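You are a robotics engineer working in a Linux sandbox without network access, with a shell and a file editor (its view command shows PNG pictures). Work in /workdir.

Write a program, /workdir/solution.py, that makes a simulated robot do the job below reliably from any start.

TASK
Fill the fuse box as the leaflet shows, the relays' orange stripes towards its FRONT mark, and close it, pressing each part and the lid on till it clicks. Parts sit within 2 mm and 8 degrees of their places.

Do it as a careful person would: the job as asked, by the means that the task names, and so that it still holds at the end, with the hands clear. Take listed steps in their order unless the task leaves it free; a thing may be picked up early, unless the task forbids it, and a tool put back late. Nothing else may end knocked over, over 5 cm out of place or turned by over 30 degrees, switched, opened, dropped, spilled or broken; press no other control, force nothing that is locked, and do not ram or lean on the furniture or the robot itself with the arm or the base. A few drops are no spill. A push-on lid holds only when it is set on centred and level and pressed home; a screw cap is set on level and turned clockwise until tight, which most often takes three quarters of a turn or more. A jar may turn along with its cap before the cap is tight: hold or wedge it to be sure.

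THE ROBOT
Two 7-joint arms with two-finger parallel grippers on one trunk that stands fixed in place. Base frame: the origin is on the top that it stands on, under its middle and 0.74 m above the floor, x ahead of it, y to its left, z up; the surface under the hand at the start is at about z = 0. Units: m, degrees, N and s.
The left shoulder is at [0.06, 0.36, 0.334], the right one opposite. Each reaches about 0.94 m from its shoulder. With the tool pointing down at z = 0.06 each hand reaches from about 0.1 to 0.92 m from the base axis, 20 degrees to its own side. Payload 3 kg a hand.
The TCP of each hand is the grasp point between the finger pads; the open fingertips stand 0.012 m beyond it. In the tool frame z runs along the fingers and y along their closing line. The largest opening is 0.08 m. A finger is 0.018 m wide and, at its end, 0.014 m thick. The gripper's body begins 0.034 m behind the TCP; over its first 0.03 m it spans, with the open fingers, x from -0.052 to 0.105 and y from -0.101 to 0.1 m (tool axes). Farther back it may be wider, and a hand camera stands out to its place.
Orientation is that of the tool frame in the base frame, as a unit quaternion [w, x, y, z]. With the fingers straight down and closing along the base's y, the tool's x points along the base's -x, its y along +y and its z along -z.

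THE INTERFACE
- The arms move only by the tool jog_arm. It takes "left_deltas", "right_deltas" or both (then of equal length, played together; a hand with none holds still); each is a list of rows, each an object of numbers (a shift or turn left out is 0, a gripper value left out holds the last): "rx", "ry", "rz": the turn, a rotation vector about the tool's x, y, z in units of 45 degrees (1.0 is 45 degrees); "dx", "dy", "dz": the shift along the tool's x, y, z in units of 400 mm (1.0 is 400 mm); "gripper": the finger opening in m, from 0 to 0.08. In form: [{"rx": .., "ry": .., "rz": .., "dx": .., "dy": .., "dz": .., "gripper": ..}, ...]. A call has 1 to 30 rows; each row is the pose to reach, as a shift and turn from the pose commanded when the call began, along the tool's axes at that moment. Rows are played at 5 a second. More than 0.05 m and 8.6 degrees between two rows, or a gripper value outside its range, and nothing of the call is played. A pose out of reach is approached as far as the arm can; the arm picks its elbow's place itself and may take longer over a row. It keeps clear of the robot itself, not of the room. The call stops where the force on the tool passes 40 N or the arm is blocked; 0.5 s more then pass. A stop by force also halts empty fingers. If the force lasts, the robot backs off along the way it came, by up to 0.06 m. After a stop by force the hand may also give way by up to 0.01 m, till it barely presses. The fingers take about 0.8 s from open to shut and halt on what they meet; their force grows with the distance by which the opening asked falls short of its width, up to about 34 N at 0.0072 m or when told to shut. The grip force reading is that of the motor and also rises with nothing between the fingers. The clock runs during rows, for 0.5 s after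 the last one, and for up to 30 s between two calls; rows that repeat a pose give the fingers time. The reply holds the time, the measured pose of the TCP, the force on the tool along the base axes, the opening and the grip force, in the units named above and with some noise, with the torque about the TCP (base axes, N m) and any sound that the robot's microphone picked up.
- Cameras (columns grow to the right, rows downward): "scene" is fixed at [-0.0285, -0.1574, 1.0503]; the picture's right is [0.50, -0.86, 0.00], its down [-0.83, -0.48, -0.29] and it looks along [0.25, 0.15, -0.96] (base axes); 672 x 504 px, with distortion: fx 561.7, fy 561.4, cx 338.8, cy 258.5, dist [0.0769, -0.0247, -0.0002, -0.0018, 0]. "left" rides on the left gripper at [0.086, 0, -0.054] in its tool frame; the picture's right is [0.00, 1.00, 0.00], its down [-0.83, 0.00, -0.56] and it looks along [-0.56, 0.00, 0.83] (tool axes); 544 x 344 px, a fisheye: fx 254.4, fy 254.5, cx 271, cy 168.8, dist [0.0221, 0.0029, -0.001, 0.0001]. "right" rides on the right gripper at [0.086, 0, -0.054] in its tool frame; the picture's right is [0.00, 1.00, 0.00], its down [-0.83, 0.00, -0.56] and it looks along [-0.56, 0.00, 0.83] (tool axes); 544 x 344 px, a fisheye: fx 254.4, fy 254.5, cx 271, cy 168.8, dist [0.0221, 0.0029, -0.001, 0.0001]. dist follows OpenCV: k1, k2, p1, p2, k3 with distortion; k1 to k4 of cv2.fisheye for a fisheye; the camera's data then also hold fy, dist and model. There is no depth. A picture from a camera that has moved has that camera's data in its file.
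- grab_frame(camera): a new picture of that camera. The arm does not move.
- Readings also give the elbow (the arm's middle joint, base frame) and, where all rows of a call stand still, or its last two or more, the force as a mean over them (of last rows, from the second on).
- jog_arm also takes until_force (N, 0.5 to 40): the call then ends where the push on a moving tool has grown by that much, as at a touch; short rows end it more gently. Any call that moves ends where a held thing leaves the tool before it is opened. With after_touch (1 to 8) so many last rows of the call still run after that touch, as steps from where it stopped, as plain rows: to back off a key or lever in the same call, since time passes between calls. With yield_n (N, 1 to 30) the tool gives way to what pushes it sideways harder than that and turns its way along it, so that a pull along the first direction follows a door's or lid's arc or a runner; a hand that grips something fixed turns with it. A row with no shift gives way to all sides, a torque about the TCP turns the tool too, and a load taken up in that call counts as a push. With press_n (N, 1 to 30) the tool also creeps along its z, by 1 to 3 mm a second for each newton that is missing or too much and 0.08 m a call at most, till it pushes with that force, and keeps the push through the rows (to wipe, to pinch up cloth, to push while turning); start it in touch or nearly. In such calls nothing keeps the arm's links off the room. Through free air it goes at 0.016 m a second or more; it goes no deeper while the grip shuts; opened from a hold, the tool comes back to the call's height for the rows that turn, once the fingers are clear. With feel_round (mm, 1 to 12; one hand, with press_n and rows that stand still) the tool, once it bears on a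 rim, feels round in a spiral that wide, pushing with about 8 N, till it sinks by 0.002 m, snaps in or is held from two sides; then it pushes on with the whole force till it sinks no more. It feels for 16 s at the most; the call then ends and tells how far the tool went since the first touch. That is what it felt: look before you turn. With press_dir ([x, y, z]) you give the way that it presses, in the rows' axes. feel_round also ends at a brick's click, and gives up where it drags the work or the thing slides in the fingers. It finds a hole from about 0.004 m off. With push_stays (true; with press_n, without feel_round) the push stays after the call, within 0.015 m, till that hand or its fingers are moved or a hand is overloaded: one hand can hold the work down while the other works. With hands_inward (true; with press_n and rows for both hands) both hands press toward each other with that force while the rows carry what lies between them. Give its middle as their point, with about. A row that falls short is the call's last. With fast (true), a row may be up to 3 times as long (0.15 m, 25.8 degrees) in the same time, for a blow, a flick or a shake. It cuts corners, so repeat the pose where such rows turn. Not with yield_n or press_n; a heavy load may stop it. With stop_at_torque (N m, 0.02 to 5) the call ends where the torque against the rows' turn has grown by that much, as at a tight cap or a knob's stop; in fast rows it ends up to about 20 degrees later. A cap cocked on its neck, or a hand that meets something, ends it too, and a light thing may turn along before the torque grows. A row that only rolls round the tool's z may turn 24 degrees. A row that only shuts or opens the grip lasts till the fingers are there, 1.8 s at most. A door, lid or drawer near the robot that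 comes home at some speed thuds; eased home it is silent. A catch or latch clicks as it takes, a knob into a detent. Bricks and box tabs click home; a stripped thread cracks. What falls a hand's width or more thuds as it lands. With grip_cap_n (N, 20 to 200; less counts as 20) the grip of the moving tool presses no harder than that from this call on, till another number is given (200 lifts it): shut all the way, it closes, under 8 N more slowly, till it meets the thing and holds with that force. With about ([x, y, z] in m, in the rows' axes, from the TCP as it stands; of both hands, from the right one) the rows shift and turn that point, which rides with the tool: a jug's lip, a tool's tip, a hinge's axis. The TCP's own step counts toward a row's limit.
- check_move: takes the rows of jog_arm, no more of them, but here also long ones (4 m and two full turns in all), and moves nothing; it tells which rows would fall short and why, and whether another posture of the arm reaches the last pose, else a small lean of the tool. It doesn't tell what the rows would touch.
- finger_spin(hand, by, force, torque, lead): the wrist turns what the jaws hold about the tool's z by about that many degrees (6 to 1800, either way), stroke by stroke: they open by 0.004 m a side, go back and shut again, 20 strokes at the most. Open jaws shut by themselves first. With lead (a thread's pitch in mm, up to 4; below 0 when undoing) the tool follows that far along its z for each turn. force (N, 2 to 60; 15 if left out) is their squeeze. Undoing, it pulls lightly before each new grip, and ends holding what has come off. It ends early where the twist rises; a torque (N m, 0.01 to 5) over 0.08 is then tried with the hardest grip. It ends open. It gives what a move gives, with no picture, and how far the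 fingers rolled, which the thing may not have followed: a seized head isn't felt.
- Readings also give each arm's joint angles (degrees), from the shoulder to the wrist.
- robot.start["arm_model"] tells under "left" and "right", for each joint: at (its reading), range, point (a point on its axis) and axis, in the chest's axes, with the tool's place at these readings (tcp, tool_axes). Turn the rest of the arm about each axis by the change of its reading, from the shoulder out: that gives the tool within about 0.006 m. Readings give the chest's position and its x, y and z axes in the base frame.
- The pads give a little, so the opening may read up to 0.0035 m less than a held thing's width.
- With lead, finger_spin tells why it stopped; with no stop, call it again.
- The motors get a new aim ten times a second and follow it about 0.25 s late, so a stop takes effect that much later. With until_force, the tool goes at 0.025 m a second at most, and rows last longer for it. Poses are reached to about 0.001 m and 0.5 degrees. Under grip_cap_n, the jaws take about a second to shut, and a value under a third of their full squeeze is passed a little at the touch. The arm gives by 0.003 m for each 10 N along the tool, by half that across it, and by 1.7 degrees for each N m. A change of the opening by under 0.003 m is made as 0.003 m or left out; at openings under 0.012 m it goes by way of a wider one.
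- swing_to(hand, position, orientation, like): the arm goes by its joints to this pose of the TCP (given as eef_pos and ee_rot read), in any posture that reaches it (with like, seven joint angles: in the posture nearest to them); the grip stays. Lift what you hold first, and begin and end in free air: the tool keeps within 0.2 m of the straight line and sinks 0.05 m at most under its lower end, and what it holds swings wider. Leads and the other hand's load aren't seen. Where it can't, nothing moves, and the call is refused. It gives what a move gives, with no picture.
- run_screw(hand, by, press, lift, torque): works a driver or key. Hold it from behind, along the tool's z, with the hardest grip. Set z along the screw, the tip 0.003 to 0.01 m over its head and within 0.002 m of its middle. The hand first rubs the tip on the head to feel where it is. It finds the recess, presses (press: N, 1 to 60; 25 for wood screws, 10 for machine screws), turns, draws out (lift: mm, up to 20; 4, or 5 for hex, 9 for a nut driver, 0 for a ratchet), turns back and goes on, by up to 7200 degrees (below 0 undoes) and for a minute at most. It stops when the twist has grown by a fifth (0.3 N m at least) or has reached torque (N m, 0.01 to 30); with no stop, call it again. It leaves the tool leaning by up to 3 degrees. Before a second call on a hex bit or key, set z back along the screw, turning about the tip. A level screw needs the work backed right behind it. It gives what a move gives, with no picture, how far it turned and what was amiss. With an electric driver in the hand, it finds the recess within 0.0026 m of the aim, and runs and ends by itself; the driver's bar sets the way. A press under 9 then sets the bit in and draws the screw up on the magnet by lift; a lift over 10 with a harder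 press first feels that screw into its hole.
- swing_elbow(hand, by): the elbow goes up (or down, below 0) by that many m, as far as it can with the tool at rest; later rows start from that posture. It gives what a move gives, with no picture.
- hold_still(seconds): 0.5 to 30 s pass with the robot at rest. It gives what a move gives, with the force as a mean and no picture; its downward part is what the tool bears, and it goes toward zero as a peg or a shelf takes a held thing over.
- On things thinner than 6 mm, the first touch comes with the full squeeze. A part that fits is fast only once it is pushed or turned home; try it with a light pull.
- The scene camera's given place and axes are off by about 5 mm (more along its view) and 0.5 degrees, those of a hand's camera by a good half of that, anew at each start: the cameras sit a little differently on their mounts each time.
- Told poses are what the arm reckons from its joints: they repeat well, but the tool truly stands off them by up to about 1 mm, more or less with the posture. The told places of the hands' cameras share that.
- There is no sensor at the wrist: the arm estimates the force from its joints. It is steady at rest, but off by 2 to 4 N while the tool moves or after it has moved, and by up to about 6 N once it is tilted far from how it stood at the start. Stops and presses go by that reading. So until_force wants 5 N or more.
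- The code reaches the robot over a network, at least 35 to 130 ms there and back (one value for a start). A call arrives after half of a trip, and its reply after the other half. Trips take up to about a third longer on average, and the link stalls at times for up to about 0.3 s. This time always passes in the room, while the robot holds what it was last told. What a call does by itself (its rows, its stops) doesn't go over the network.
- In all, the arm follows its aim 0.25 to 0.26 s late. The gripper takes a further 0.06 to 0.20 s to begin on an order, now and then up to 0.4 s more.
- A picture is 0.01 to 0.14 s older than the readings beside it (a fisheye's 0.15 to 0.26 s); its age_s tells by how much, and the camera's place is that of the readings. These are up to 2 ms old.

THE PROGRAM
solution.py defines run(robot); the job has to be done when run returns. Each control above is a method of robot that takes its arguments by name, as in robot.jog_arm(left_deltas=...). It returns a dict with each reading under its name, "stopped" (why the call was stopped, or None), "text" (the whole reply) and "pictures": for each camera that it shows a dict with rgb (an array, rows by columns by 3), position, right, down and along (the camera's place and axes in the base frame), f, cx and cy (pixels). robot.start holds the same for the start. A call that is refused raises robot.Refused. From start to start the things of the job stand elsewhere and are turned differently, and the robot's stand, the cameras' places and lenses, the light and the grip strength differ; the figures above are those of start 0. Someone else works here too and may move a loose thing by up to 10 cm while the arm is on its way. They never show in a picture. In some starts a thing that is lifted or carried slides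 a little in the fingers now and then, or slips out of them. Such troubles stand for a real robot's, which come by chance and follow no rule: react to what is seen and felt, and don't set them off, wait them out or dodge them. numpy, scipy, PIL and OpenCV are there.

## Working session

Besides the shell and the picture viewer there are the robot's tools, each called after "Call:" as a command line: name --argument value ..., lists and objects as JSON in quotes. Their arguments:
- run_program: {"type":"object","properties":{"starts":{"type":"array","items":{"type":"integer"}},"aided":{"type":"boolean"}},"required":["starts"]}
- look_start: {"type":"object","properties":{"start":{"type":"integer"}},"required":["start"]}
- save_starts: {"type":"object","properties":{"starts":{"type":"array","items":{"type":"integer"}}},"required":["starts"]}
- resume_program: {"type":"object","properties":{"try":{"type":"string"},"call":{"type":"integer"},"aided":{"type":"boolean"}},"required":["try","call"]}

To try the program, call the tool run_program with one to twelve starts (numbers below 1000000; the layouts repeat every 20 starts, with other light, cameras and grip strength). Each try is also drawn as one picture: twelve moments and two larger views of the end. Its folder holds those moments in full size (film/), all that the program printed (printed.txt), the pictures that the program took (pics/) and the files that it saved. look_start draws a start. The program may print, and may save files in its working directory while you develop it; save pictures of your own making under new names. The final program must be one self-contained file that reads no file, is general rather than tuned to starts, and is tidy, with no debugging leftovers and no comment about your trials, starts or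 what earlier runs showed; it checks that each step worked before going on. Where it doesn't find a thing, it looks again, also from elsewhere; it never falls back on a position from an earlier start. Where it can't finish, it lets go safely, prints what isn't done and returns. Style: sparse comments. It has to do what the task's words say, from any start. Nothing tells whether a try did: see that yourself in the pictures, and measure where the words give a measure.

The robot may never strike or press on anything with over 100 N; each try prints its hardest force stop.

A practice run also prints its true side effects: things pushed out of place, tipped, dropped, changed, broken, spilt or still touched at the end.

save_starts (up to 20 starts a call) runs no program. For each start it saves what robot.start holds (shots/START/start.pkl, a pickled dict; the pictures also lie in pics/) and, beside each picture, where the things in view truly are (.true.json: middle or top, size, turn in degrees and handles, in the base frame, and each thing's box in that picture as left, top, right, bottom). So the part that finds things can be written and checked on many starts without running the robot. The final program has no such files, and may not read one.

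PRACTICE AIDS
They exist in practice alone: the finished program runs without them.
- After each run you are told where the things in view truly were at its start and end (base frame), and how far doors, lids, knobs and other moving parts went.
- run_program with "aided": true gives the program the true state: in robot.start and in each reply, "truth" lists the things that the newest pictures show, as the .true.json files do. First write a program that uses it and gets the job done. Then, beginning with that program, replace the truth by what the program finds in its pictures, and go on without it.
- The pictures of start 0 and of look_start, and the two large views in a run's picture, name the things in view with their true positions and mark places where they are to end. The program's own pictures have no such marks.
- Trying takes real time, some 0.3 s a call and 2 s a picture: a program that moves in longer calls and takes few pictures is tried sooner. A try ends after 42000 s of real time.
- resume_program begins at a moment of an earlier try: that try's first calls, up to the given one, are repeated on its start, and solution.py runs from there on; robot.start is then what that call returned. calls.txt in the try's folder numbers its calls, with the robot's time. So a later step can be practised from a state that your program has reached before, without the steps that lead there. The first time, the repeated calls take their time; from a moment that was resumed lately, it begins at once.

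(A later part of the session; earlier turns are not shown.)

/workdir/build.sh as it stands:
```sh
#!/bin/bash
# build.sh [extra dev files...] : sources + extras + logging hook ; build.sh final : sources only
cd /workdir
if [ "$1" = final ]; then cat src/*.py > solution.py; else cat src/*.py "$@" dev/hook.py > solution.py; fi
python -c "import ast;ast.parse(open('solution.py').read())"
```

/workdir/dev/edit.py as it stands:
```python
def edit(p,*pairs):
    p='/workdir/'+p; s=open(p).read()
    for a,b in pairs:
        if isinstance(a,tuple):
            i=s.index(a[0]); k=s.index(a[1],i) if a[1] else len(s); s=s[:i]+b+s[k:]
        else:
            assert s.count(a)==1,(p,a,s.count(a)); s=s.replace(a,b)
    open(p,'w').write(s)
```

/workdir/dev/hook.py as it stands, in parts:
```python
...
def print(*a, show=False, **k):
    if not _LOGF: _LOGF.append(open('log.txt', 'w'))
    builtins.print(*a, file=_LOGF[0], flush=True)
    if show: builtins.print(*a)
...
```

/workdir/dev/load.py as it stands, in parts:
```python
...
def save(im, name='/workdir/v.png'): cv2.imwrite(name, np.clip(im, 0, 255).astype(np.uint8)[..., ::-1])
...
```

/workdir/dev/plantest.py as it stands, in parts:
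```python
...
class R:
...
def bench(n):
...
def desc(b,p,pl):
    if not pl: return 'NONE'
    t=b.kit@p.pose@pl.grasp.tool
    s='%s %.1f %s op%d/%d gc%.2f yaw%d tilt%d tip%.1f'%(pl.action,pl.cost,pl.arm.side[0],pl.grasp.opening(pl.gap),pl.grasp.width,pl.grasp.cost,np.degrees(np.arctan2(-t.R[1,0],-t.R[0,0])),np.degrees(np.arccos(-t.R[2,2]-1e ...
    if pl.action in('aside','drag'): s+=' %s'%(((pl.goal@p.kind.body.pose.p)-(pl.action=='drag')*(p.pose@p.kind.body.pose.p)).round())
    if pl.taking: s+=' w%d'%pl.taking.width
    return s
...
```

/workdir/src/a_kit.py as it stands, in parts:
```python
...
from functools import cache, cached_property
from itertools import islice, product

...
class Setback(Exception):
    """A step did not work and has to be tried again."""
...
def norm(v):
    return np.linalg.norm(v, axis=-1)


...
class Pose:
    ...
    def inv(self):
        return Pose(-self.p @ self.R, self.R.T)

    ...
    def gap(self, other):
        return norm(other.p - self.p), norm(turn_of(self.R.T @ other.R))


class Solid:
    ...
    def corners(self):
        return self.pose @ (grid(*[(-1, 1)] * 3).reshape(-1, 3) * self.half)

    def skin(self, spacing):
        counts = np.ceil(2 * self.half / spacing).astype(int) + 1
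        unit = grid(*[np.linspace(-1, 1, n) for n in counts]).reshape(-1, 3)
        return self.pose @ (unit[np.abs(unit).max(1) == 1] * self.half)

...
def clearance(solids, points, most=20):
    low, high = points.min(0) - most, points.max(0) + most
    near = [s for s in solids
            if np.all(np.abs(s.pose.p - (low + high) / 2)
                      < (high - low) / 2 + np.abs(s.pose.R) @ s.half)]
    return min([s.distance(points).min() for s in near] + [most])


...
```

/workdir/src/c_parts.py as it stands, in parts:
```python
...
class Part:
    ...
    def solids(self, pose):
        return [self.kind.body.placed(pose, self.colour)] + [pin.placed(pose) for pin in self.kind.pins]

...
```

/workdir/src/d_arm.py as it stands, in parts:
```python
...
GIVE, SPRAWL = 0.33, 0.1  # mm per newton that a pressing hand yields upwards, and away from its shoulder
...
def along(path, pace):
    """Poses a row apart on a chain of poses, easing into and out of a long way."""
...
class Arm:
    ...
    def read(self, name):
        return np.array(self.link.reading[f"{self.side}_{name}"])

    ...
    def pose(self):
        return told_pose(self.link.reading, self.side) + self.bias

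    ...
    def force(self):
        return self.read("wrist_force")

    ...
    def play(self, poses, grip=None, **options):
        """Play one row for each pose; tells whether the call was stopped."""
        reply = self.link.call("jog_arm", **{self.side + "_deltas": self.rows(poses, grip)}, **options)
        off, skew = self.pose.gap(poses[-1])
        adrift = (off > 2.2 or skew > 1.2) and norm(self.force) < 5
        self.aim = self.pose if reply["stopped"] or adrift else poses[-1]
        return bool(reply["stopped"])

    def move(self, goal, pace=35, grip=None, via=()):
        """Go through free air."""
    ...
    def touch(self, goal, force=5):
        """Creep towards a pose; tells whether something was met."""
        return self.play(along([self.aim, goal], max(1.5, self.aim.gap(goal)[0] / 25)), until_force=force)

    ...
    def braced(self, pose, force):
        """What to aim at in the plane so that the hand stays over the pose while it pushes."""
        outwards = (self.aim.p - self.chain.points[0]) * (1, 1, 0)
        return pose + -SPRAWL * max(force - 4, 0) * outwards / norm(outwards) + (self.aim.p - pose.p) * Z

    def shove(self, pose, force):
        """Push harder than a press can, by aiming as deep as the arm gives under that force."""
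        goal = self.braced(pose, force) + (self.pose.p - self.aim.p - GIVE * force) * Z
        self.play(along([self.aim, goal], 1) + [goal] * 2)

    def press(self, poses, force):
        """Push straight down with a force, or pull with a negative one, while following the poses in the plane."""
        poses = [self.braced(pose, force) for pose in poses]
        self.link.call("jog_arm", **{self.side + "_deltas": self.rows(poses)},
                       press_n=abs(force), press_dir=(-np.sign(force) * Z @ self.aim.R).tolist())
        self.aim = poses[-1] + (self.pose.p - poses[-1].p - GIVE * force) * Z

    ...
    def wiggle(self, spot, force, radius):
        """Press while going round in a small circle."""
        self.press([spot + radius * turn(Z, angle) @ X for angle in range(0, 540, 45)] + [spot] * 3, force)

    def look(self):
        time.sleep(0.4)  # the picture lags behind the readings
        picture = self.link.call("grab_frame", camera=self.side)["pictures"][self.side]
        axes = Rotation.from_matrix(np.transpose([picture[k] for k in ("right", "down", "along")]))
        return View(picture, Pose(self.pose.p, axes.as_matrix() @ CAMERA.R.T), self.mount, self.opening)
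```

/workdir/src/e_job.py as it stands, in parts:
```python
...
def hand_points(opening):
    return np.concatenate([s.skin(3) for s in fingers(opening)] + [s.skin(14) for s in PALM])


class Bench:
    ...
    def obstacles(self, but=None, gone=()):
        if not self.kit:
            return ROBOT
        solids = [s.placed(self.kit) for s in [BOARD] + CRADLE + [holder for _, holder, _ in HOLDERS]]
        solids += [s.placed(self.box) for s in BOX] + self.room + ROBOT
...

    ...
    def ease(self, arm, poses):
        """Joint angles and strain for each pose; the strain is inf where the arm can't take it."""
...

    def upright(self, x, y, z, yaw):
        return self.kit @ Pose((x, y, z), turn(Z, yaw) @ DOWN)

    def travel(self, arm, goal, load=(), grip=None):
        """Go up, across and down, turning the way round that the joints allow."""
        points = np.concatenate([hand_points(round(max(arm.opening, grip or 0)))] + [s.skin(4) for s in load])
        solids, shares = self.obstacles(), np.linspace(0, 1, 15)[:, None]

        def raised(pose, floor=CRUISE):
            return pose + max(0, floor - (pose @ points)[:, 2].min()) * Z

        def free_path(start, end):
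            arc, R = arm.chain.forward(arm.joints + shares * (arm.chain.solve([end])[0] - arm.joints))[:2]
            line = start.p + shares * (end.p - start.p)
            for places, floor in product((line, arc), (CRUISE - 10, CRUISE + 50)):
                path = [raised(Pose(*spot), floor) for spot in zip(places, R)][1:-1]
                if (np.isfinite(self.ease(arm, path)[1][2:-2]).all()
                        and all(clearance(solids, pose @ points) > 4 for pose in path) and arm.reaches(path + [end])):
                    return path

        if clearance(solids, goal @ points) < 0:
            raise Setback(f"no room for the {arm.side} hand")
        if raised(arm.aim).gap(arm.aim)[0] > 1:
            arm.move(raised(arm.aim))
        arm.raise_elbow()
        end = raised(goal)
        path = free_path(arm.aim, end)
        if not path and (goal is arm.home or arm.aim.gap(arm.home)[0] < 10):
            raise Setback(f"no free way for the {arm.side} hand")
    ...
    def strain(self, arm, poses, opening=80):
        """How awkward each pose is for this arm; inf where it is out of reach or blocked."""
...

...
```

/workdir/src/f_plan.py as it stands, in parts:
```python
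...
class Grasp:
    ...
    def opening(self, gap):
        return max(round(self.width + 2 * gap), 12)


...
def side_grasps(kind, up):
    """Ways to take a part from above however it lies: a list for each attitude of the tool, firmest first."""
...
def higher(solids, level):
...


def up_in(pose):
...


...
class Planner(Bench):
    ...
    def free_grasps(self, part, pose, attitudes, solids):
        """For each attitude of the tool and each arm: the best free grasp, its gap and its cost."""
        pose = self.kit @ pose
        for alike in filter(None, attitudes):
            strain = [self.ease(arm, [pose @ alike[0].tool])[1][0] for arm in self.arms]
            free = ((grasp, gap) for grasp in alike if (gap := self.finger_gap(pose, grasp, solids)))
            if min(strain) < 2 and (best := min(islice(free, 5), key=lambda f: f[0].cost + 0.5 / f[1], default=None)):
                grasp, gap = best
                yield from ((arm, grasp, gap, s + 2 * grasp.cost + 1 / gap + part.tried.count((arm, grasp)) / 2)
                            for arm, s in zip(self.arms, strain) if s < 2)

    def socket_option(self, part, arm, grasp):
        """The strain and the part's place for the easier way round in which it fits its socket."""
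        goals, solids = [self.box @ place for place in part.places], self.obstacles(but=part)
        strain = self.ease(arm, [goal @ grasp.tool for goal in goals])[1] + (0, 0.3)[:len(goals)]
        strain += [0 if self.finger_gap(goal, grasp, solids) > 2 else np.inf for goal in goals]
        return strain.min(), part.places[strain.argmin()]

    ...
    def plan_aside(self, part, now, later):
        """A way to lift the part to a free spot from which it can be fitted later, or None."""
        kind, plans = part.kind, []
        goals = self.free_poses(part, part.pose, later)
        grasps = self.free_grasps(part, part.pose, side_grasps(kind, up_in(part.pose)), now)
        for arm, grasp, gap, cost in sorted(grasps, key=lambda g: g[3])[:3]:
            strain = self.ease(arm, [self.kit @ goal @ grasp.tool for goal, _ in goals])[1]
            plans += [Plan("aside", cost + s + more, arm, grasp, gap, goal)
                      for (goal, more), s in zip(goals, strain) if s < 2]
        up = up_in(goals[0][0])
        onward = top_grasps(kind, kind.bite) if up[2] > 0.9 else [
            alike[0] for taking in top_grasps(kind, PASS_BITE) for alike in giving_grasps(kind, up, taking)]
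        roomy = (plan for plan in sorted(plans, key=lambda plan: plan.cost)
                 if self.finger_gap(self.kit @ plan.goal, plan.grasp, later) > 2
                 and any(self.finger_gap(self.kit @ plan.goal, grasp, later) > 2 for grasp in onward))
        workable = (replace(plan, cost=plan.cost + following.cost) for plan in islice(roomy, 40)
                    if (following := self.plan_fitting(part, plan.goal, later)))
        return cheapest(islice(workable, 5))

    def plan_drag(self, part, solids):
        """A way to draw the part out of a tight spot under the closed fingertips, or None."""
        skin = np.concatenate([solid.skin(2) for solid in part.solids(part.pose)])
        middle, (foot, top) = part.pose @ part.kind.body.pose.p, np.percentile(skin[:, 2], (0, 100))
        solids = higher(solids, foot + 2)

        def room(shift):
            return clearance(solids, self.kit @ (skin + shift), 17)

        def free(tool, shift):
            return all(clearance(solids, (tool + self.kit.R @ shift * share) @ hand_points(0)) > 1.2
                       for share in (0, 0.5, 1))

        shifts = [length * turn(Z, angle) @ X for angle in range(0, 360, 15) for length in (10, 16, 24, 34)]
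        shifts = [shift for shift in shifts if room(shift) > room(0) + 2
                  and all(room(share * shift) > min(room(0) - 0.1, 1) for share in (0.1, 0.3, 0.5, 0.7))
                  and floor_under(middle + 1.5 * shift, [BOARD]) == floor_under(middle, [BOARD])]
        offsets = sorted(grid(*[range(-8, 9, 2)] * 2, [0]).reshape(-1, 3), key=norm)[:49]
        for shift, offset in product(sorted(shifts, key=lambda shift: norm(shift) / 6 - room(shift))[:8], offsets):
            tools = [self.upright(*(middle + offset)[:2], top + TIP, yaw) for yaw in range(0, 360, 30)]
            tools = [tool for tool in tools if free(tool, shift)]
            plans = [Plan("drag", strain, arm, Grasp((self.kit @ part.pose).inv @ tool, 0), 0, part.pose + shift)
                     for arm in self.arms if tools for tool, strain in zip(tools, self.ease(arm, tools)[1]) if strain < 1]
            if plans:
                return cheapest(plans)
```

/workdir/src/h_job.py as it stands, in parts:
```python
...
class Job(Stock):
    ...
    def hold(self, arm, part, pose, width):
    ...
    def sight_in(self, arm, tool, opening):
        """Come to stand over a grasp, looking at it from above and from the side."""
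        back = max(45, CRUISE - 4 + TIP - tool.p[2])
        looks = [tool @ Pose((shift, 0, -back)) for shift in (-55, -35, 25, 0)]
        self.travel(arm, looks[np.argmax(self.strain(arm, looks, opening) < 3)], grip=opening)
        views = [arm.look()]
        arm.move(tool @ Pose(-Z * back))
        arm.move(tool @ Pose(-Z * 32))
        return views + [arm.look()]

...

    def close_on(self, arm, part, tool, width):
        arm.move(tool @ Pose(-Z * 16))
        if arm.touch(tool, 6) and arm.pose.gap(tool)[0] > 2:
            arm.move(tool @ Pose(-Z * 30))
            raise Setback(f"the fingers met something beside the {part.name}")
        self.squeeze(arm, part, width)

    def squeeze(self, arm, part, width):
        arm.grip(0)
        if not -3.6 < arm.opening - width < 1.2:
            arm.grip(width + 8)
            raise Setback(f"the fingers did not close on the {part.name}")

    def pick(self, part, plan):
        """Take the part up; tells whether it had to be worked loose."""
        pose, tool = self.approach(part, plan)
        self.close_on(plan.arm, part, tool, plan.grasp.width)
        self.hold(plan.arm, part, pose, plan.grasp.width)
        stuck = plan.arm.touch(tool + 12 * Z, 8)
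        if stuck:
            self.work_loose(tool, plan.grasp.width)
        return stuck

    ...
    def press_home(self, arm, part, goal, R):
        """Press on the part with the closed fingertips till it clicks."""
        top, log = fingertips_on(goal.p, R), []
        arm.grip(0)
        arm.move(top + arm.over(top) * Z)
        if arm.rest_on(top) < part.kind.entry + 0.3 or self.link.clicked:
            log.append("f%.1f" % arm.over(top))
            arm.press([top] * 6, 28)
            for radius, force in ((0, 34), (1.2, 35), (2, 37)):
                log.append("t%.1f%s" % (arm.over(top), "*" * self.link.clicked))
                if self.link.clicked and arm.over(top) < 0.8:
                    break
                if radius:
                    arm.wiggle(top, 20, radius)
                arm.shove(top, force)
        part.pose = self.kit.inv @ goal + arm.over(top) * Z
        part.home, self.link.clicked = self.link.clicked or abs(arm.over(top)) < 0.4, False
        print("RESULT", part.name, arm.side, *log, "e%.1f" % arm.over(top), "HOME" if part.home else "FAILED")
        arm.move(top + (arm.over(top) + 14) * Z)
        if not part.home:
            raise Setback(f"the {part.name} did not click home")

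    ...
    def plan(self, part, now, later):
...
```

```bash
cd /workdir && cat > dev/e1.py <<'E'
from edit import edit
edit('src/e_job.py',
("""        points = np.concatenate([hand_points(round(max(arm.opening, grip or 0)))] + [s.skin(4) for s in load])
""", """        hand = hand_points(round(max(arm.opening, grip or 0)))
        points = np.concatenate([hand] + [solid.skin(4) for solid in load])
"""),
("        if clearance(solids, goal @ points) < 0:", "        if clearance(solids, goal @ hand) < -1:"),
("""    def upright(self""", """    def toil(self, arm, poses):
        \"\"\"The strain of working at each pose, and more where the arm can't stand straight over it.\"\"\"
        over = [pose + max(110 - pose.p[2], 0) * Z for pose in poses]
        low, high = self.ease(arm, poses + over)[1].reshape(2, -1)
        return low + 2 * np.isinf(high)

    def upright(self"""))
edit('src/f_plan.py',
("strain = [self.ease(arm, [pose @ alike[0].tool])[1][0] for arm in self.arms]", "strain = [self.toil(arm, [pose @ alike[0].tool])[0] for arm in self.arms]"),
("if min(strain) < 2 and (best", "if min(strain) < 3 and (best"),
("for arm, s in zip(self.arms, strain) if s < 2)", "for arm, s in zip(self.arms, strain) if s < 3)"),
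("strain = self.ease(arm, [goal @ grasp.tool for goal in goals])[1] + (0, 0.3)", "strain = self.toil(arm, [goal @ grasp.tool for goal in goals]) + (0, 0.3)"),
("strain = self.ease(arm, [self.kit @ goal @ grasp.tool for goal, _ in goals])[1]", "strain = self.toil(arm, [self.kit @ goal @ grasp.tool for goal, _ in goals])"),
("zip(tools, self.ease(arm, tools)[1]) if strain < 1]", "zip(tools, self.toil(arm, tools)) if strain < 1]"))
edit('src/h_job.py',
("""        looks = [tool @ Pose((shift, 0, -back)) for shift in (-55, -35, 25, 0)]
        self.travel(arm, looks[np.argmax(self.strain(arm, looks, opening) < 3)], grip=opening)
        views = [arm.look()]
        arm.move(tool @ Pose(-Z * back))
""", """        over, aside = tool @ Pose(-Z * back), [tool @ Pose((shift, 0, -back)) for shift in (-55, -35, 25)]
        first = next(compress(aside, self.strain(arm, aside, opening) < 3), over)
        self.travel(arm, first, grip=opening)
        views = [arm.look()]
        arm.move(over)
"""),
(("    def close_on(", "    def squeeze("), """    def close_on(self, arm, part, tool, width):
        for shift in (0, 1.6, -1.6):
            arm.move(tool @ Pose((shift, 0, -16)))
            goal = tool @ Pose(shift * X)
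            if not arm.touch(goal, 6) or arm.pose.gap(goal)[0] < 2:
                return self.squeeze(arm, part, width)
        arm.move(tool @ Pose(-Z * 30))
        raise Setback(f"the fingers met something beside the {part.name}")

"""),
("""        self.hold(plan.arm, part, pose, plan.grasp.width)
        stuck""", """        self.hold(plan.arm, part, pose, plan.grasp.width)
        tool = plan.arm.aim
        stuck"""),
(("            arm.press([top] * 6, 28)", "        part.pose = self.kit.inv @ goal + arm"), """            for radius, force in ((0, 28), (1.2, 28), (2, 28), (1.2, 35), (2.5, 37)):
                if radius:
                    arm.wiggle(top, 20, radius)
                arm.push(top, force)
                log.append("t%.1f%s" % (arm.over(top), "*" * self.link.clicked))
                if self.link.clicked and arm.over(top) < 0.8:
                    break
"""))
edit('src/a_kit.py', ("import islice, product", "import compress, islice, product"))
edit('src/d_arm.py',
(("    def shove(", "    def press("), """    def push(self, pose, force):
        \"\"\"Push down on a spot; harder than a press can, by aiming as deep as the arm gives under that force.\"\"\"
        if force <= 30:
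            return self.press([pose] * 6, force)
        goal = self.braced(pose, force) + (self.pose.p - self.aim.p - GIVE * force) * Z
        self.play(along([self.aim, goal], 1) + [goal] * 2)

"""))
E
python dev/e1.py && ./build.sh && cat dev/plantest.py | head -40
```

```text
exec(open('/workdir/dev/load.py').read())
A=pickle.load(open('dev/layouts_all.pkl','rb')); A.update(pickle.load(open('dev/layouts.pkl','rb')))
class R:
    Refused=Exception
def bench(n):
    r=[k for k in A if int(k.split('start')[1])%20==n][0]
    robot=R(); robot.start=pickle.load(open('shots/%d/start.pkl'%n,'rb'))
    b=Job(robot); kit,ps=A[r]; b.kit=b.box=Pose(*kit); b.room=[s.placed(b.kit) for s in ROOM]
    for p,P in zip(b.parts,ps):
        p.pose=Pose(*P)
        if p.pose.R[2,2]<0.9:
            p.pose=laid_flat(p.kind,p.pose,[BOARD])
    b.parts[-1].pose=Pose((155,0,52))
    return b
def desc(b,p,pl):
    if not pl: return 'NONE'
    t=b.kit@p.pose@pl.grasp.tool
    s='%s %.1f %s op%d/%d gc%.2f yaw%d tilt%d tip%.1f'%(pl.action,pl.cost,pl.arm.side[0],pl.grasp.opening(pl.gap),pl.grasp.width,pl.grasp.cost,np.degrees(np.arctan2(-t.R[1,0],-t.R[0,0])),np.degrees(np.arccos(-t.R[2,2]-1e-9)),(t@np.array([[9,0,TIP],[-9,0,TIP]]))[:,2].min())
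    if pl.action in('aside','drag'): s+=' %s'%(((pl.goal@p.kind.body.pose.p)-(pl.action=='drag')*(p.pose@p.kind.body.pose.p)).round())
    if pl.taking: s+=' w%d'%pl.taking.width
    return s
if __name__=='__main__':
  for n in map(int,sys.argv[1:]):
    b=bench(n); out=[]; T=[time.time()]
    def advance(p,pl):
        if pl.action!='fit' or pl.cost>2.5: print(n,p.name[:12],desc(b,p,pl),'%.0fs'%(time.time()-T[0]))
        else: out.append('%s%.1f'%(pl.arm.side[0],pl.cost))
        p.pose=pl.goal or p.place; p.home=pl.action in('fit','pass'); T[0]=time.time()
    b.advance=advance
    for step in (b.make_room,b.fit):
        for p in b.parts:
            try:
                for _ in range(4):
                    if step(p): break
                else: print(n,p.name,'LOOPS')
            except Setback as e: print(n,'FAIL',e); p.pose=p.place; p.home=True
    print(n,' '.join(out))
```

```bash
cd /workdir && (OMP_NUM_THREADS=1 python dev/plantest.py 0 1 2 3 4 5 6 7 8 9 > /tmp/p1.txt 2>&1 & OMP_NUM_THREADS=1 python dev/plantest.py 10 11 12 13 14 15 16 17 18 19 > /tmp/p2.txt 2>&1; wait); cat /tmp/p1.txt /tmp/p2.txt | cut -c1-130
```

```text
0 blue blade f drag 0.0 l op12/0 gc0.00 yaw0 tilt0 tip17.0 [14. -8.  0.] 53s
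0 green cartri aside 3.1 l op22/14 gc0.50 yaw-71 tilt0 tip19.0 [175. 160.  18.] 37s
0 green cartri pass 1.9 l op22/14 gc0.43 yaw-131 tilt0 tip15.5 w12 2s
0 red cartridg pass 2.2 r op22/14 gc0.56 yaw-153 tilt0 tip19.0 w12 3s
0 blue blade f aside 5.3 l op27/19 gc0.72 yaw-46 tilt0 tip12.8 [200. 160.  14.] 5s
0 blue blade f pass 3.6 r op27/19 gc1.27 yaw-16 tilt0 tip12.8 w5 1s
0 r0.9 r0.9 r0.9 r0.9 r1.0 l1.0 l1.0 l1.0 l1.0 l1.5 l1.2 l1.1 l1.0 l1.0 l1.0 l1.0 r0.8
1 yellow blade aside 6.0 l op24/19 gc1.04 yaw-144 tilt15 tip12.8 [175. 235.  14.] 47s
1 blue micro r aside 3.9 r op41/36 gc0.91 yaw-129 tilt0 tip15.5 [175. 160.  20.] 40s
1 blue micro r pass 1.7 r op30/22 gc0.36 yaw50 tilt0 tip15.5 w22 3s
1 yellow blade pass 3.6 r op27/19 gc1.27 yaw-144 tilt0 tip12.8 w5 1s
1 green blade  aside 7.0 l op27/19 gc1.59 yaw-104 tilt15 tip12.8 [175. 235.  14.] 10s
1 green blade  pass 3.6 r op27/19 gc1.27 yaw45 tilt0 tip12.8 w5 1s
1 r0.9 r0.9 r0.9 r0.9 r1.0 r1.0 l1.0 l1.0 l1.0 l1.0 l1.7 l1.2 l1.1 l1.0 l1.0 l1.0 r0.8
2 red blade fu drag 0.0 l op12/0 gc0.00 yaw-149 tilt0 tip17.0 [16.  0.  0.] 16s
2 black cube r aside 2.2 r op36/28 gc0.55 yaw-179 tilt15 tip26.5 [175. 235.  36.] 33s
2 pink cartrid pass 2.1 l op22/14 gc0.56 yaw-93 tilt0 tip19.0 w12 4s
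2 red blade fu fit 2.6 l op13/5 gc0.98 yaw0 tilt30 tip25.5 1s
2 orange blade fit 3.2 r op27/19 gc1.33 yaw90 tilt30 tip25.5 1s
2 red blade fu aside 6.0 l op24/19 gc0.84 yaw133 tilt0 tip12.8 [175. 210.  15.] 12s
2 red blade fu pass 3.7 r op27/19 gc1.27 yaw43 tilt0 tip12.8 w5 1s
2 r0.9 r0.9 r0.9 r0.9 r0.9 r1.0 r1.0 r1.0 l1.0 l1.0 r2.3 l1.4 l1.0 l1.0 l1.0 r0.8
3 blue micro r aside 4.1 r op41/36 gc1.03 yaw132 tilt0 tip15.5 [175. 235.  20.] 37s
3 blue micro r pass 1.7 r op30/22 gc0.36 yaw42 tilt0 tip15.5 w22 2s
3 blue micro r aside 3.8 r op44/36 gc0.86 yaw62 tilt0 tip15.5 [175. 160.  20.] 30s
3 blue micro r pass 1.9 l op30/22 gc0.39 yaw-87 tilt0 tip19.0 w22 3s
3 yellow blade aside 6.8 l op27/19 gc1.48 yaw-79 tilt15 tip12.8 [175. 235.  14.] 11s
3 yellow blade pass 3.6 r op27/19 gc1.27 yaw40 tilt0 tip12.8 w5 1s
3 r0.9 r0.9 r0.9 r1.0 r1.0 l1.0 l1.0 l1.0 l1.0 l1.7 l1.2 l1.1 l1.0 l1.0 l1.0 l1.0 l0.8
4 green cartri pass 2.1 l op22/14 gc0.56 yaw-122 tilt0 tip19.0 w12 5s
4 r0.9 r0.9 r0.9 r0.9 r1.0 l0.9 l1.0 l1.0 l1.0 l1.0 l1.0 l1.0 l1.0 l1.0 l1.0 l1.0 l1.0 l1.0 l0.8
5 r0.9 r0.9 r0.9 r0.9 r1.0 l1.0 r1.0 l1.0 l1.0 l1.0 l1.0 l1.7 l1.2 l1.1 l1.0 l1.0 l1.0 l1.0 l1.0 r0.8
6 red cartridg pass 2.2 l op22/14 gc0.56 yaw-89 tilt0 tip19.0 w12 5s
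6 r0.9 r0.9 r0.9 r0.9 r0.9 l0.9 r1.0 l1.0 l1.0 l1.0 l1.2 l1.1 l1.0 l1.0 l1.0 l1.0 l1.0 l1.0 l0.8
7 green cartri pass 2.1 l op22/14 gc0.56 yaw-161 tilt0 tip19.0 w12 2s
7 pink cartrid pass 2.1 l op22/14 gc0.56 yaw-122 tilt0 tip19.0 w12 5s
7 r0.9 r0.9 r0.9 r0.9 r0.9 r0.9 l1.0 l1.0 l1.0 r1.1 r1.2 l1.2 l1.0 l1.0 l1.0 l1.0 l1.0 l0.8
8 blue blade f aside 5.9 l op27/19 gc1.04 yaw-98 tilt0 tip12.8 [175. 160.  14.] 9s
8 blue blade f pass 3.6 r op27/19 gc1.27 yaw51 tilt0 tip12.8 w5 1s
8 r0.9 r0.9 r0.9 r0.9 r1.0 l1.0 r1.0 l1.0 l1.0 l1.0 l1.0 l1.7 l1.2 l1.1 l1.0 l1.0 l1.0 l1.0 l0.8
9 orange blade pass 2.8 l op27/19 gc0.87 yaw-93 tilt0 tip7.0 w5 11s
9 r0.9 r0.9 r0.9 r0.9 r1.0 l1.0 r1.0 l1.0 l1.0 l1.0 l1.0 l1.7 l1.2 l1.0 l1.0 l1.0 l1.0 l1.0 r0.8
Traceback (most recent call last):
  File "/workdir/dev/plantest.py", line 24, in <module>
    b=bench(n); out=[]; T=[time.time()]
  File "/workdir/dev/plantest.py", line 6, in bench
    r=[k for k in A if int(k.split('start')[1])%20==n][0]
      ~~~~~~~~~~~~~~~~~~~~~~~~~~~~~~~~~~~~~~~~~~~~~~~~^^^
IndexError: list index out of range
```

```bash
cd /workdir && ./build.sh && grep -c "def toil" solution.py && (OMP_NUM_THREADS=1 timeout 500 python dev/plantest.py 11 12 13 14 > /tmp/p1.txt 2>&1 & OMP_NUM_THREADS=1 timeout 500 python dev/plantest.py 15 16 17 18 19 > /tmp/p2.txt 2>&1; wait); cat /tmp/p1.txt /tmp/p2.txt | cut -c1-110
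```

```text
1
11 blue cartrid pass 2.1 l op22/14 gc0.56 yaw0 tilt0 tip19.0 w12 5s
11 brown blade  aside 5.6 l op27/19 gc0.87 yaw-99 tilt0 tip12.8 [175. 185.  14.] 11s
11 brown blade  pass 3.6 r op27/19 gc1.27 yaw50 tilt0 tip12.8 w5 1s
11 r0.9 r0.9 r0.9 r0.9 r0.9 l0.9 r1.0 l1.0 l1.0 l1.0 l1.2 l1.1 l1.0 l1.0 l1.0 l1.0 l1.0 l0.8
12 blue blade f aside 5.8 l op22/19 gc0.80 yaw-104 tilt0 tip12.8 [175. 185.  14.] 10s
12 blue blade f pass 3.6 l op27/19 gc1.27 yaw45 tilt0 tip12.8 w5 1s
12 yellow blade aside 7.1 l op27/19 gc1.65 yaw-110 tilt15 tip12.8 [175. 235.  14.] 13s
12 yellow blade pass 3.6 r op27/19 gc1.27 yaw39 tilt0 tip12.8 w5 1s
12 blue blade f aside 5.9 l op27/19 gc1.02 yaw-89 tilt0 tip12.8 [175. 160.  14.] 9s
12 blue blade f pass 3.6 r op27/19 gc1.27 yaw60 tilt0 tip12.8 w5 1s
12 r0.9 r0.9 r0.9 r0.9 r0.9 l0.9 r1.0 l1.0 l1.0 l1.0 l1.0 l1.2 l1.0 l1.0 l1.0 l1.0 r0.8
13 blue cartrid pass 2.2 l op22/14 gc0.56 yaw-94 tilt0 tip19.0 w12 4s
13 yellow blade aside 7.0 l op24/19 gc1.49 yaw-122 tilt0 tip12.8 [175. 160.  14.] 13s
13 yellow blade pass 3.6 r op27/19 gc1.27 yaw57 tilt0 tip12.8 w5 1s
13 r0.9 r0.9 r0.9 r0.9 r1.0 l1.0 r1.0 l1.0 l1.0 l1.0 l2.2 l1.3 l1.1 l1.0 l1.0 l1.0 l1.0 l0.8
14 blue blade f drag 0.0 l op12/0 gc0.00 yaw-89 tilt0 tip17.0 [23.  6.  0.] 14s
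14 blue blade f aside 5.3 l op27/19 gc0.72 yaw118 tilt0 tip12.8 [200. 210.  14.] 7s
14 blue blade f pass 3.6 r op27/19 gc1.27 yaw-1 tilt0 tip12.8 w5 1s
14 r0.9 r0.9 r0.9 r0.9 r1.0 l0.9 l1.0 l1.0 l1.0 l1.0 l1.0 l1.0 l1.0 l1.0 l1.0 l1.0 l1.0 l1.0 l0.8
15 brown blade  aside 6.4 l op27/19 gc1.27 yaw169 tilt0 tip12.8 [200. 160.  14.] 10s
15 brown blade  pass 3.6 r op27/19 gc1.27 yaw-10 tilt0 tip12.8 w5 1s
15 blue blade f aside 5.3 l op27/19 gc0.72 yaw30 tilt0 tip12.8 [200. 160.  14.] 9s
15 blue blade f pass 3.6 r op27/19 gc1.27 yaw0 tilt0 tip12.8 w5 1s
15 r0.9 r0.9 r0.9 r0.9 r1.0 l1.0 r1.0 l1.0 l1.0 l1.0 l1.0 l1.7 l1.2 l1.1 l1.0 l1.0 l1.0 r0.8
16 green blade  drag 0.0 l op12/0 gc0.00 yaw-89 tilt0 tip17.0 [34.  0.  0.] 56s
16 green blade  drag 0.0 l op12/0 gc0.00 yaw-59 tilt0 tip17.0 [ 5. -9.  0.] 17s
16 blue blade f drag 0.0 l op12/0 gc0.00 yaw-89 tilt0 tip17.0 [24.  0.  0.] 21s
16 blue micro r aside 3.4 l op44/36 gc0.75 yaw-100 tilt0 tip15.5 [175. 160.  19.] 41s
16 blue micro r pass 1.7 l op30/22 gc0.36 yaw-130 tilt0 tip15.5 w22 2s
16 red blade fu pass 3.6 l op27/19 gc1.27 yaw-178 tilt0 tip12.8 w5 1s
16 green blade  aside 5.4 l op27/19 gc0.80 yaw133 tilt0 tip12.8 [175. 210.  14.] 14s
16 green blade  pass 3.6 r op27/19 gc1.27 yaw43 tilt0 tip12.8 w5 1s
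16 blue blade f aside 5.9 l op27/19 gc1.02 yaw-16 tilt0 tip12.8 [175. 160.  14.] 9s
16 blue blade f pass 3.6 r op27/19 gc1.27 yaw43 tilt0 tip12.8 w5 1s
16 r0.9 r0.9 r0.9 r0.9 r0.9 r1.0 r1.0 l1.0 l1.0 l1.0 r1.1 r1.2 l1.2 l1.0 l1.0 l0.8
17 pink cartrid pass 2.1 l op22/14 gc0.56 yaw-78 tilt0 tip19.0 w12 7s
17 blue blade f aside 6.3 l op22/19 gc1.02 yaw10 tilt0 tip12.8 [175. 160.  14.] 9s
17 blue blade f pass 3.6 r op27/19 gc1.27 yaw40 tilt0 tip12.8 w5 1s
17 r0.9 r0.9 r1.1 r1.1 r1.3 l0.9 l1.0 l1.0 l1.0 l1.0 l1.1 l1.0 l1.0 l1.0 l1.0 l1.0 l1.0 l0.8
18 yellow blade drag 0.0 l op12/0 gc0.00 yaw-90 tilt0 tip17.0 [ 21. -12.   0.] 33s
18 FAIL no way to take the yellow blade fuse
18 orange blade pass 2.5 l op13/5 gc0.72 yaw-59 tilt0 tip7.0 w5 15s
18 r0.9 r0.9 r0.9 r0.9 r0.9 r0.9 r1.0 r1.0 r1.0 l1.0 l1.0 r1.0 r1.0 l1.2 r1.0 l1.0 l1.0 r0.8
19 blue blade f drag 0.0 l op12/0 gc0.00 yaw149 tilt0 tip17.0 [14. -8.  0.] 17s
19 red blade fu aside 5.3 l op27/19 gc0.72 yaw124 tilt0 tip0.8 [200. 235.  14.] 10s
19 red blade fu pass 3.6 r op27/19 gc1.27 yaw4 tilt0 tip12.8 w5 1s
19 blue blade f aside 5.3 l op27/19 gc0.73 yaw-31 tilt0 tip12.8 [200. 235.  14.] 8s
19 blue blade f pass 3.6 r op27/19 gc1.27 yaw-1 tilt0 tip12.8 w5 1s
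19 r0.9 l0.9 r1.1 l0.9 l1.1 l0.9 l1.0 l1.0 l1.0 l1.0 l1.0 l1.0 l1.0 l1.0 l1.0 l1.0 l1.0 l0.8
```

```bash
cd /workdir && cat > dev/x.py <<'E'
import sys; sys.argv=sys.argv[:1]
exec(open('/workdir/dev/plantest.py').read().split("if __name__")[0])
b=bench(18)
p=[p for p in b.parts if p.name=='yellow blade fuse'][0]
print(b.kit.p, p.pose.p, p.pose@p.kind.body.pose.p, p.pose.R)
for q in b.parts:
    if q.pose.R[2,2]<.9: print(q.name,q.pose.p)
now=b.obstacles(but=p)
for shift in (0,np.array([21,-12,0])):
    p.pose=p.pose+shift
    t=time.time()
    g=list(b.free_grasps(p,p.pose,side_grasps(p.kind,up_in(p.pose)),now))
    print([(a.side,gr.width,gap,round(c,1)) for a,gr,gap,c in g], time.time()-t)
    pl=b.plan_drag(p,now); print(desc(b,p,pl))
im=np.full((900,900,3),255,np.uint8)
def px(P): P=b.kit.inv@P; return np.c_[(P[:,0]+90)*4,(-110-P[:,1])*4].astype(np.int32)
for s in now[1:]:
    if s.half.max()<130: cv2.polylines(im,[cv2.convexHull(px(s.corners()))],True,(0,0,0))
for sh,c in ((0,(255,0,0)),(-np.array([21,-12,0]),(0,0,255))):
    for s in p.solids(b.kit@(p.pose+sh)): cv2.polylines(im,[cv2.convexHull(px(s.corners()))],True,c)
save(im[:760])
E
python dev/x.py
```

```text
[305.82  90.06   0.  ] [ -16.71 -123.09   14.5 ] [ -15.14 -128.88   14.5 ] [[-0.97  0.   -0.26]
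 [-0.26 -0.    0.97]
 [ 0.    1.    0.  ]]
orange blade fuse [  63.25 -286.95    0.  ]
yellow blade fuse [ -16.71 -123.09   14.5 ]
[] 7.5234715938568115
drag 0.0 l op12/0 gc0.00 yaw-90 tilt0 tip17.0 [ 21. -12.   0.]
[] 7.11834979057312
NONE
```

View /workdir/v.png

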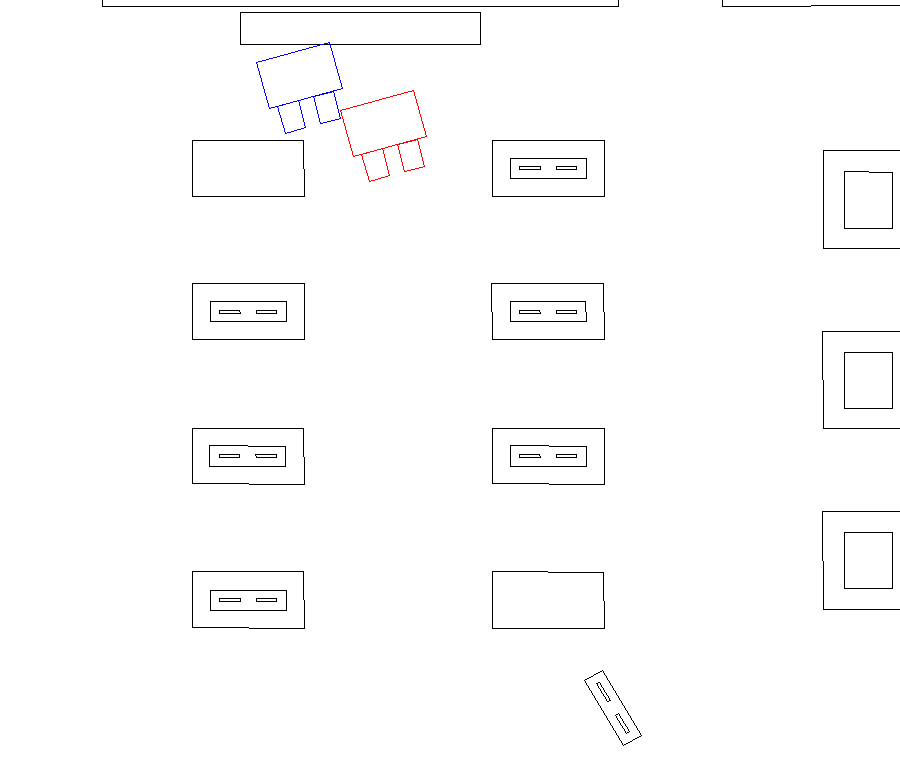

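```bash
cd /workdir && cat > dev/e1.py <<'E'
from edit import edit
edit('src/f_plan.py',
("""        solids = higher(solids, foot + 2)

        def room(shift):
            return clearance(solids, self.kit @ (skin + shift), 17)
""", """        solids = higher(solids, foot + 2)
        upright = [alike[0] for alike in side_grasps(part.kind, up_in(part.pose))[::5] if alike]
        hands = [part.pose @ grasp.tool @ hand_points(grasp.opening(3)) for grasp in upright]

        def room(shift):
            return clearance(solids, self.kit @ (skin + shift), 17)

        def worth(shift):
            return room(shift) + max((clearance(solids, self.kit @ (hand + shift), 5) for hand in hands), default=0)
"""),
("if room(shift) > room(0) + 2\n", "if worth(shift) > worth(0) + 2\n"),
("norm(shift) / 6 - room(shift))", "norm(shift) / 6 - worth(shift))"))
E
python dev/e1.py && (OMP_NUM_THREADS=1 timeout 550 python dev/plantest.py 18 0 2 > /tmp/p1.txt 2>&1 & OMP_NUM_THREADS=1 timeout 550 python dev/plantest.py 16 14 19 > /tmp/p2.txt 2>&1; wait); cat /tmp/p1.txt /tmp/p2.txt | grep -v "cartri\|micro" | cut -c1-110; ./build.sh
```

```text
18 yellow blade drag 0.0 l op12/0 gc0.00 yaw-90 tilt0 tip17.0 [ 21. -12.   0.] 47s
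18 yellow blade drag 0.0 l op12/0 gc0.00 yaw-60 tilt0 tip17.0 [  6. -23.   0.] 20s
18 yellow blade aside 5.9 l op27/19 gc1.02 yaw15 tilt0 tip12.8 [175. 160.  14.] 19s
18 orange blade pass 2.5 l op13/5 gc0.72 yaw-59 tilt0 tip7.0 w5 19s
18 yellow blade pass 3.6 l op27/19 gc1.27 yaw45 tilt0 tip12.8 w5 1s
18 r0.9 r0.9 r0.9 r0.9 r0.9 r0.9 r1.0 r1.0 r1.0 l1.0 l1.0 r1.0 r1.0 l1.2 r1.0 l1.0 l1.0 r0.8
0 blue blade f drag 0.0 l op12/0 gc0.00 yaw0 tilt0 tip17.0 [15.  4.  0.] 94s
0 blue blade f pass 4.4 l op27/19 gc1.27 yaw-46 tilt0 tip12.8 w5 1s
0 r0.9 r0.9 r0.9 r0.9 r1.0 l1.0 l1.0 l1.0 l1.0 l1.5 l1.2 l1.1 l1.0 l1.0 l1.0 l1.0 r0.8
2 red blade fu drag 0.0 l op12/0 gc0.00 yaw-149 tilt0 tip17.0 [ 21. -12.   0.] 31s
2 black cube r aside 2.2 r op36/28 gc0.55 yaw-179 tilt15 tip26.5 [175. 235.  36.] 55s
2 red blade fu fit 2.6 l op13/5 gc0.98 yaw0 tilt30 tip25.5 1s
2 orange blade fit 3.2 r op27/19 gc1.33 yaw90 tilt30 tip25.5 1s
2 red blade fu aside 5.4 l op27/19 gc0.72 yaw133 tilt0 tip12.8 [175. 160.  15.] 12s
2 red blade fu pass 3.7 l op27/19 gc1.27 yaw43 tilt0 tip12.8 w5 1s
2 r0.9 r0.9 r0.9 r0.9 r0.9 r1.0 r1.0 r1.0 l1.0 l1.0 r2.3 l1.4 l1.0 l1.0 l1.0 r0.8
16 green blade  drag 0.0 l op12/0 gc0.00 yaw-89 tilt0 tip17.0 [34.  0.  0.] 82s
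16 green blade  drag 0.0 l op12/0 gc0.00 yaw-59 tilt0 tip17.0 [  4. -15.   0.] 33s
16 blue blade f drag 0.0 l op12/0 gc0.00 yaw-89 tilt0 tip17.0 [24.  0.  0.] 39s
16 red blade fu pass 3.6 l op27/19 gc1.27 yaw-178 tilt0 tip12.8 w5 1s
16 green blade  aside 5.3 l op27/19 gc0.72 yaw133 tilt0 tip12.8 [175. 160.  14.] 14s
16 green blade  pass 3.6 r op27/19 gc1.27 yaw43 tilt0 tip12.8 w5 2s
16 blue blade f aside 5.9 l op27/19 gc1.02 yaw-16 tilt0 tip12.8 [175. 160.  14.] 26s
16 blue blade f pass 3.6 r op27/19 gc1.27 yaw43 tilt0 tip12.8 w5 2s
16 r0.9 r0.9 r0.9 r0.9 r0.9 r1.0 r1.0 l1.0 l1.0 l1.0 r1.1 r1.2 l1.2 l1.0 l1.0 l0.8
14 blue blade f drag 0.0 l op12/0 gc0.00 yaw-89 tilt0 tip17.0 [23.  6.  0.] 21s
14 blue blade f aside 5.3 l op27/19 gc0.72 yaw118 tilt0 tip12.8 [200. 210.  14.] 8s
14 blue blade f pass 3.6 r op27/19 gc1.27 yaw-1 tilt0 tip12.8 w5 1s
14 r0.9 r0.9 r0.9 r0.9 r1.0 l0.9 l1.0 l1.0 l1.0 l1.0 l1.0 l1.0 l1.0 l1.0 l1.0 l1.0 l1.0 l1.0 l0.8
19 blue blade f drag 0.0 l op12/0 gc0.00 yaw149 tilt0 tip17.0 [14. -8.  0.] 22s
19 red blade fu aside 5.3 l op27/19 gc0.72 yaw124 tilt0 tip0.8 [200. 235.  14.] 16s
19 red blade fu pass 3.6 r op27/19 gc1.27 yaw4 tilt0 tip12.8 w5 1s
19 blue blade f aside 5.3 l op27/19 gc0.73 yaw-31 tilt0 tip12.8 [200. 235.  14.] 9s
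19 blue blade f pass 3.6 r op27/19 gc1.27 yaw-1 tilt0 tip12.8 w5 1s
19 r0.9 l0.9 r1.1 l0.9 l1.1 l0.9 l1.0 l1.0 l1.0 l1.0 l1.0 l1.0 l1.0 l1.0 l1.0 l1.0 l1.0 l0.8
```

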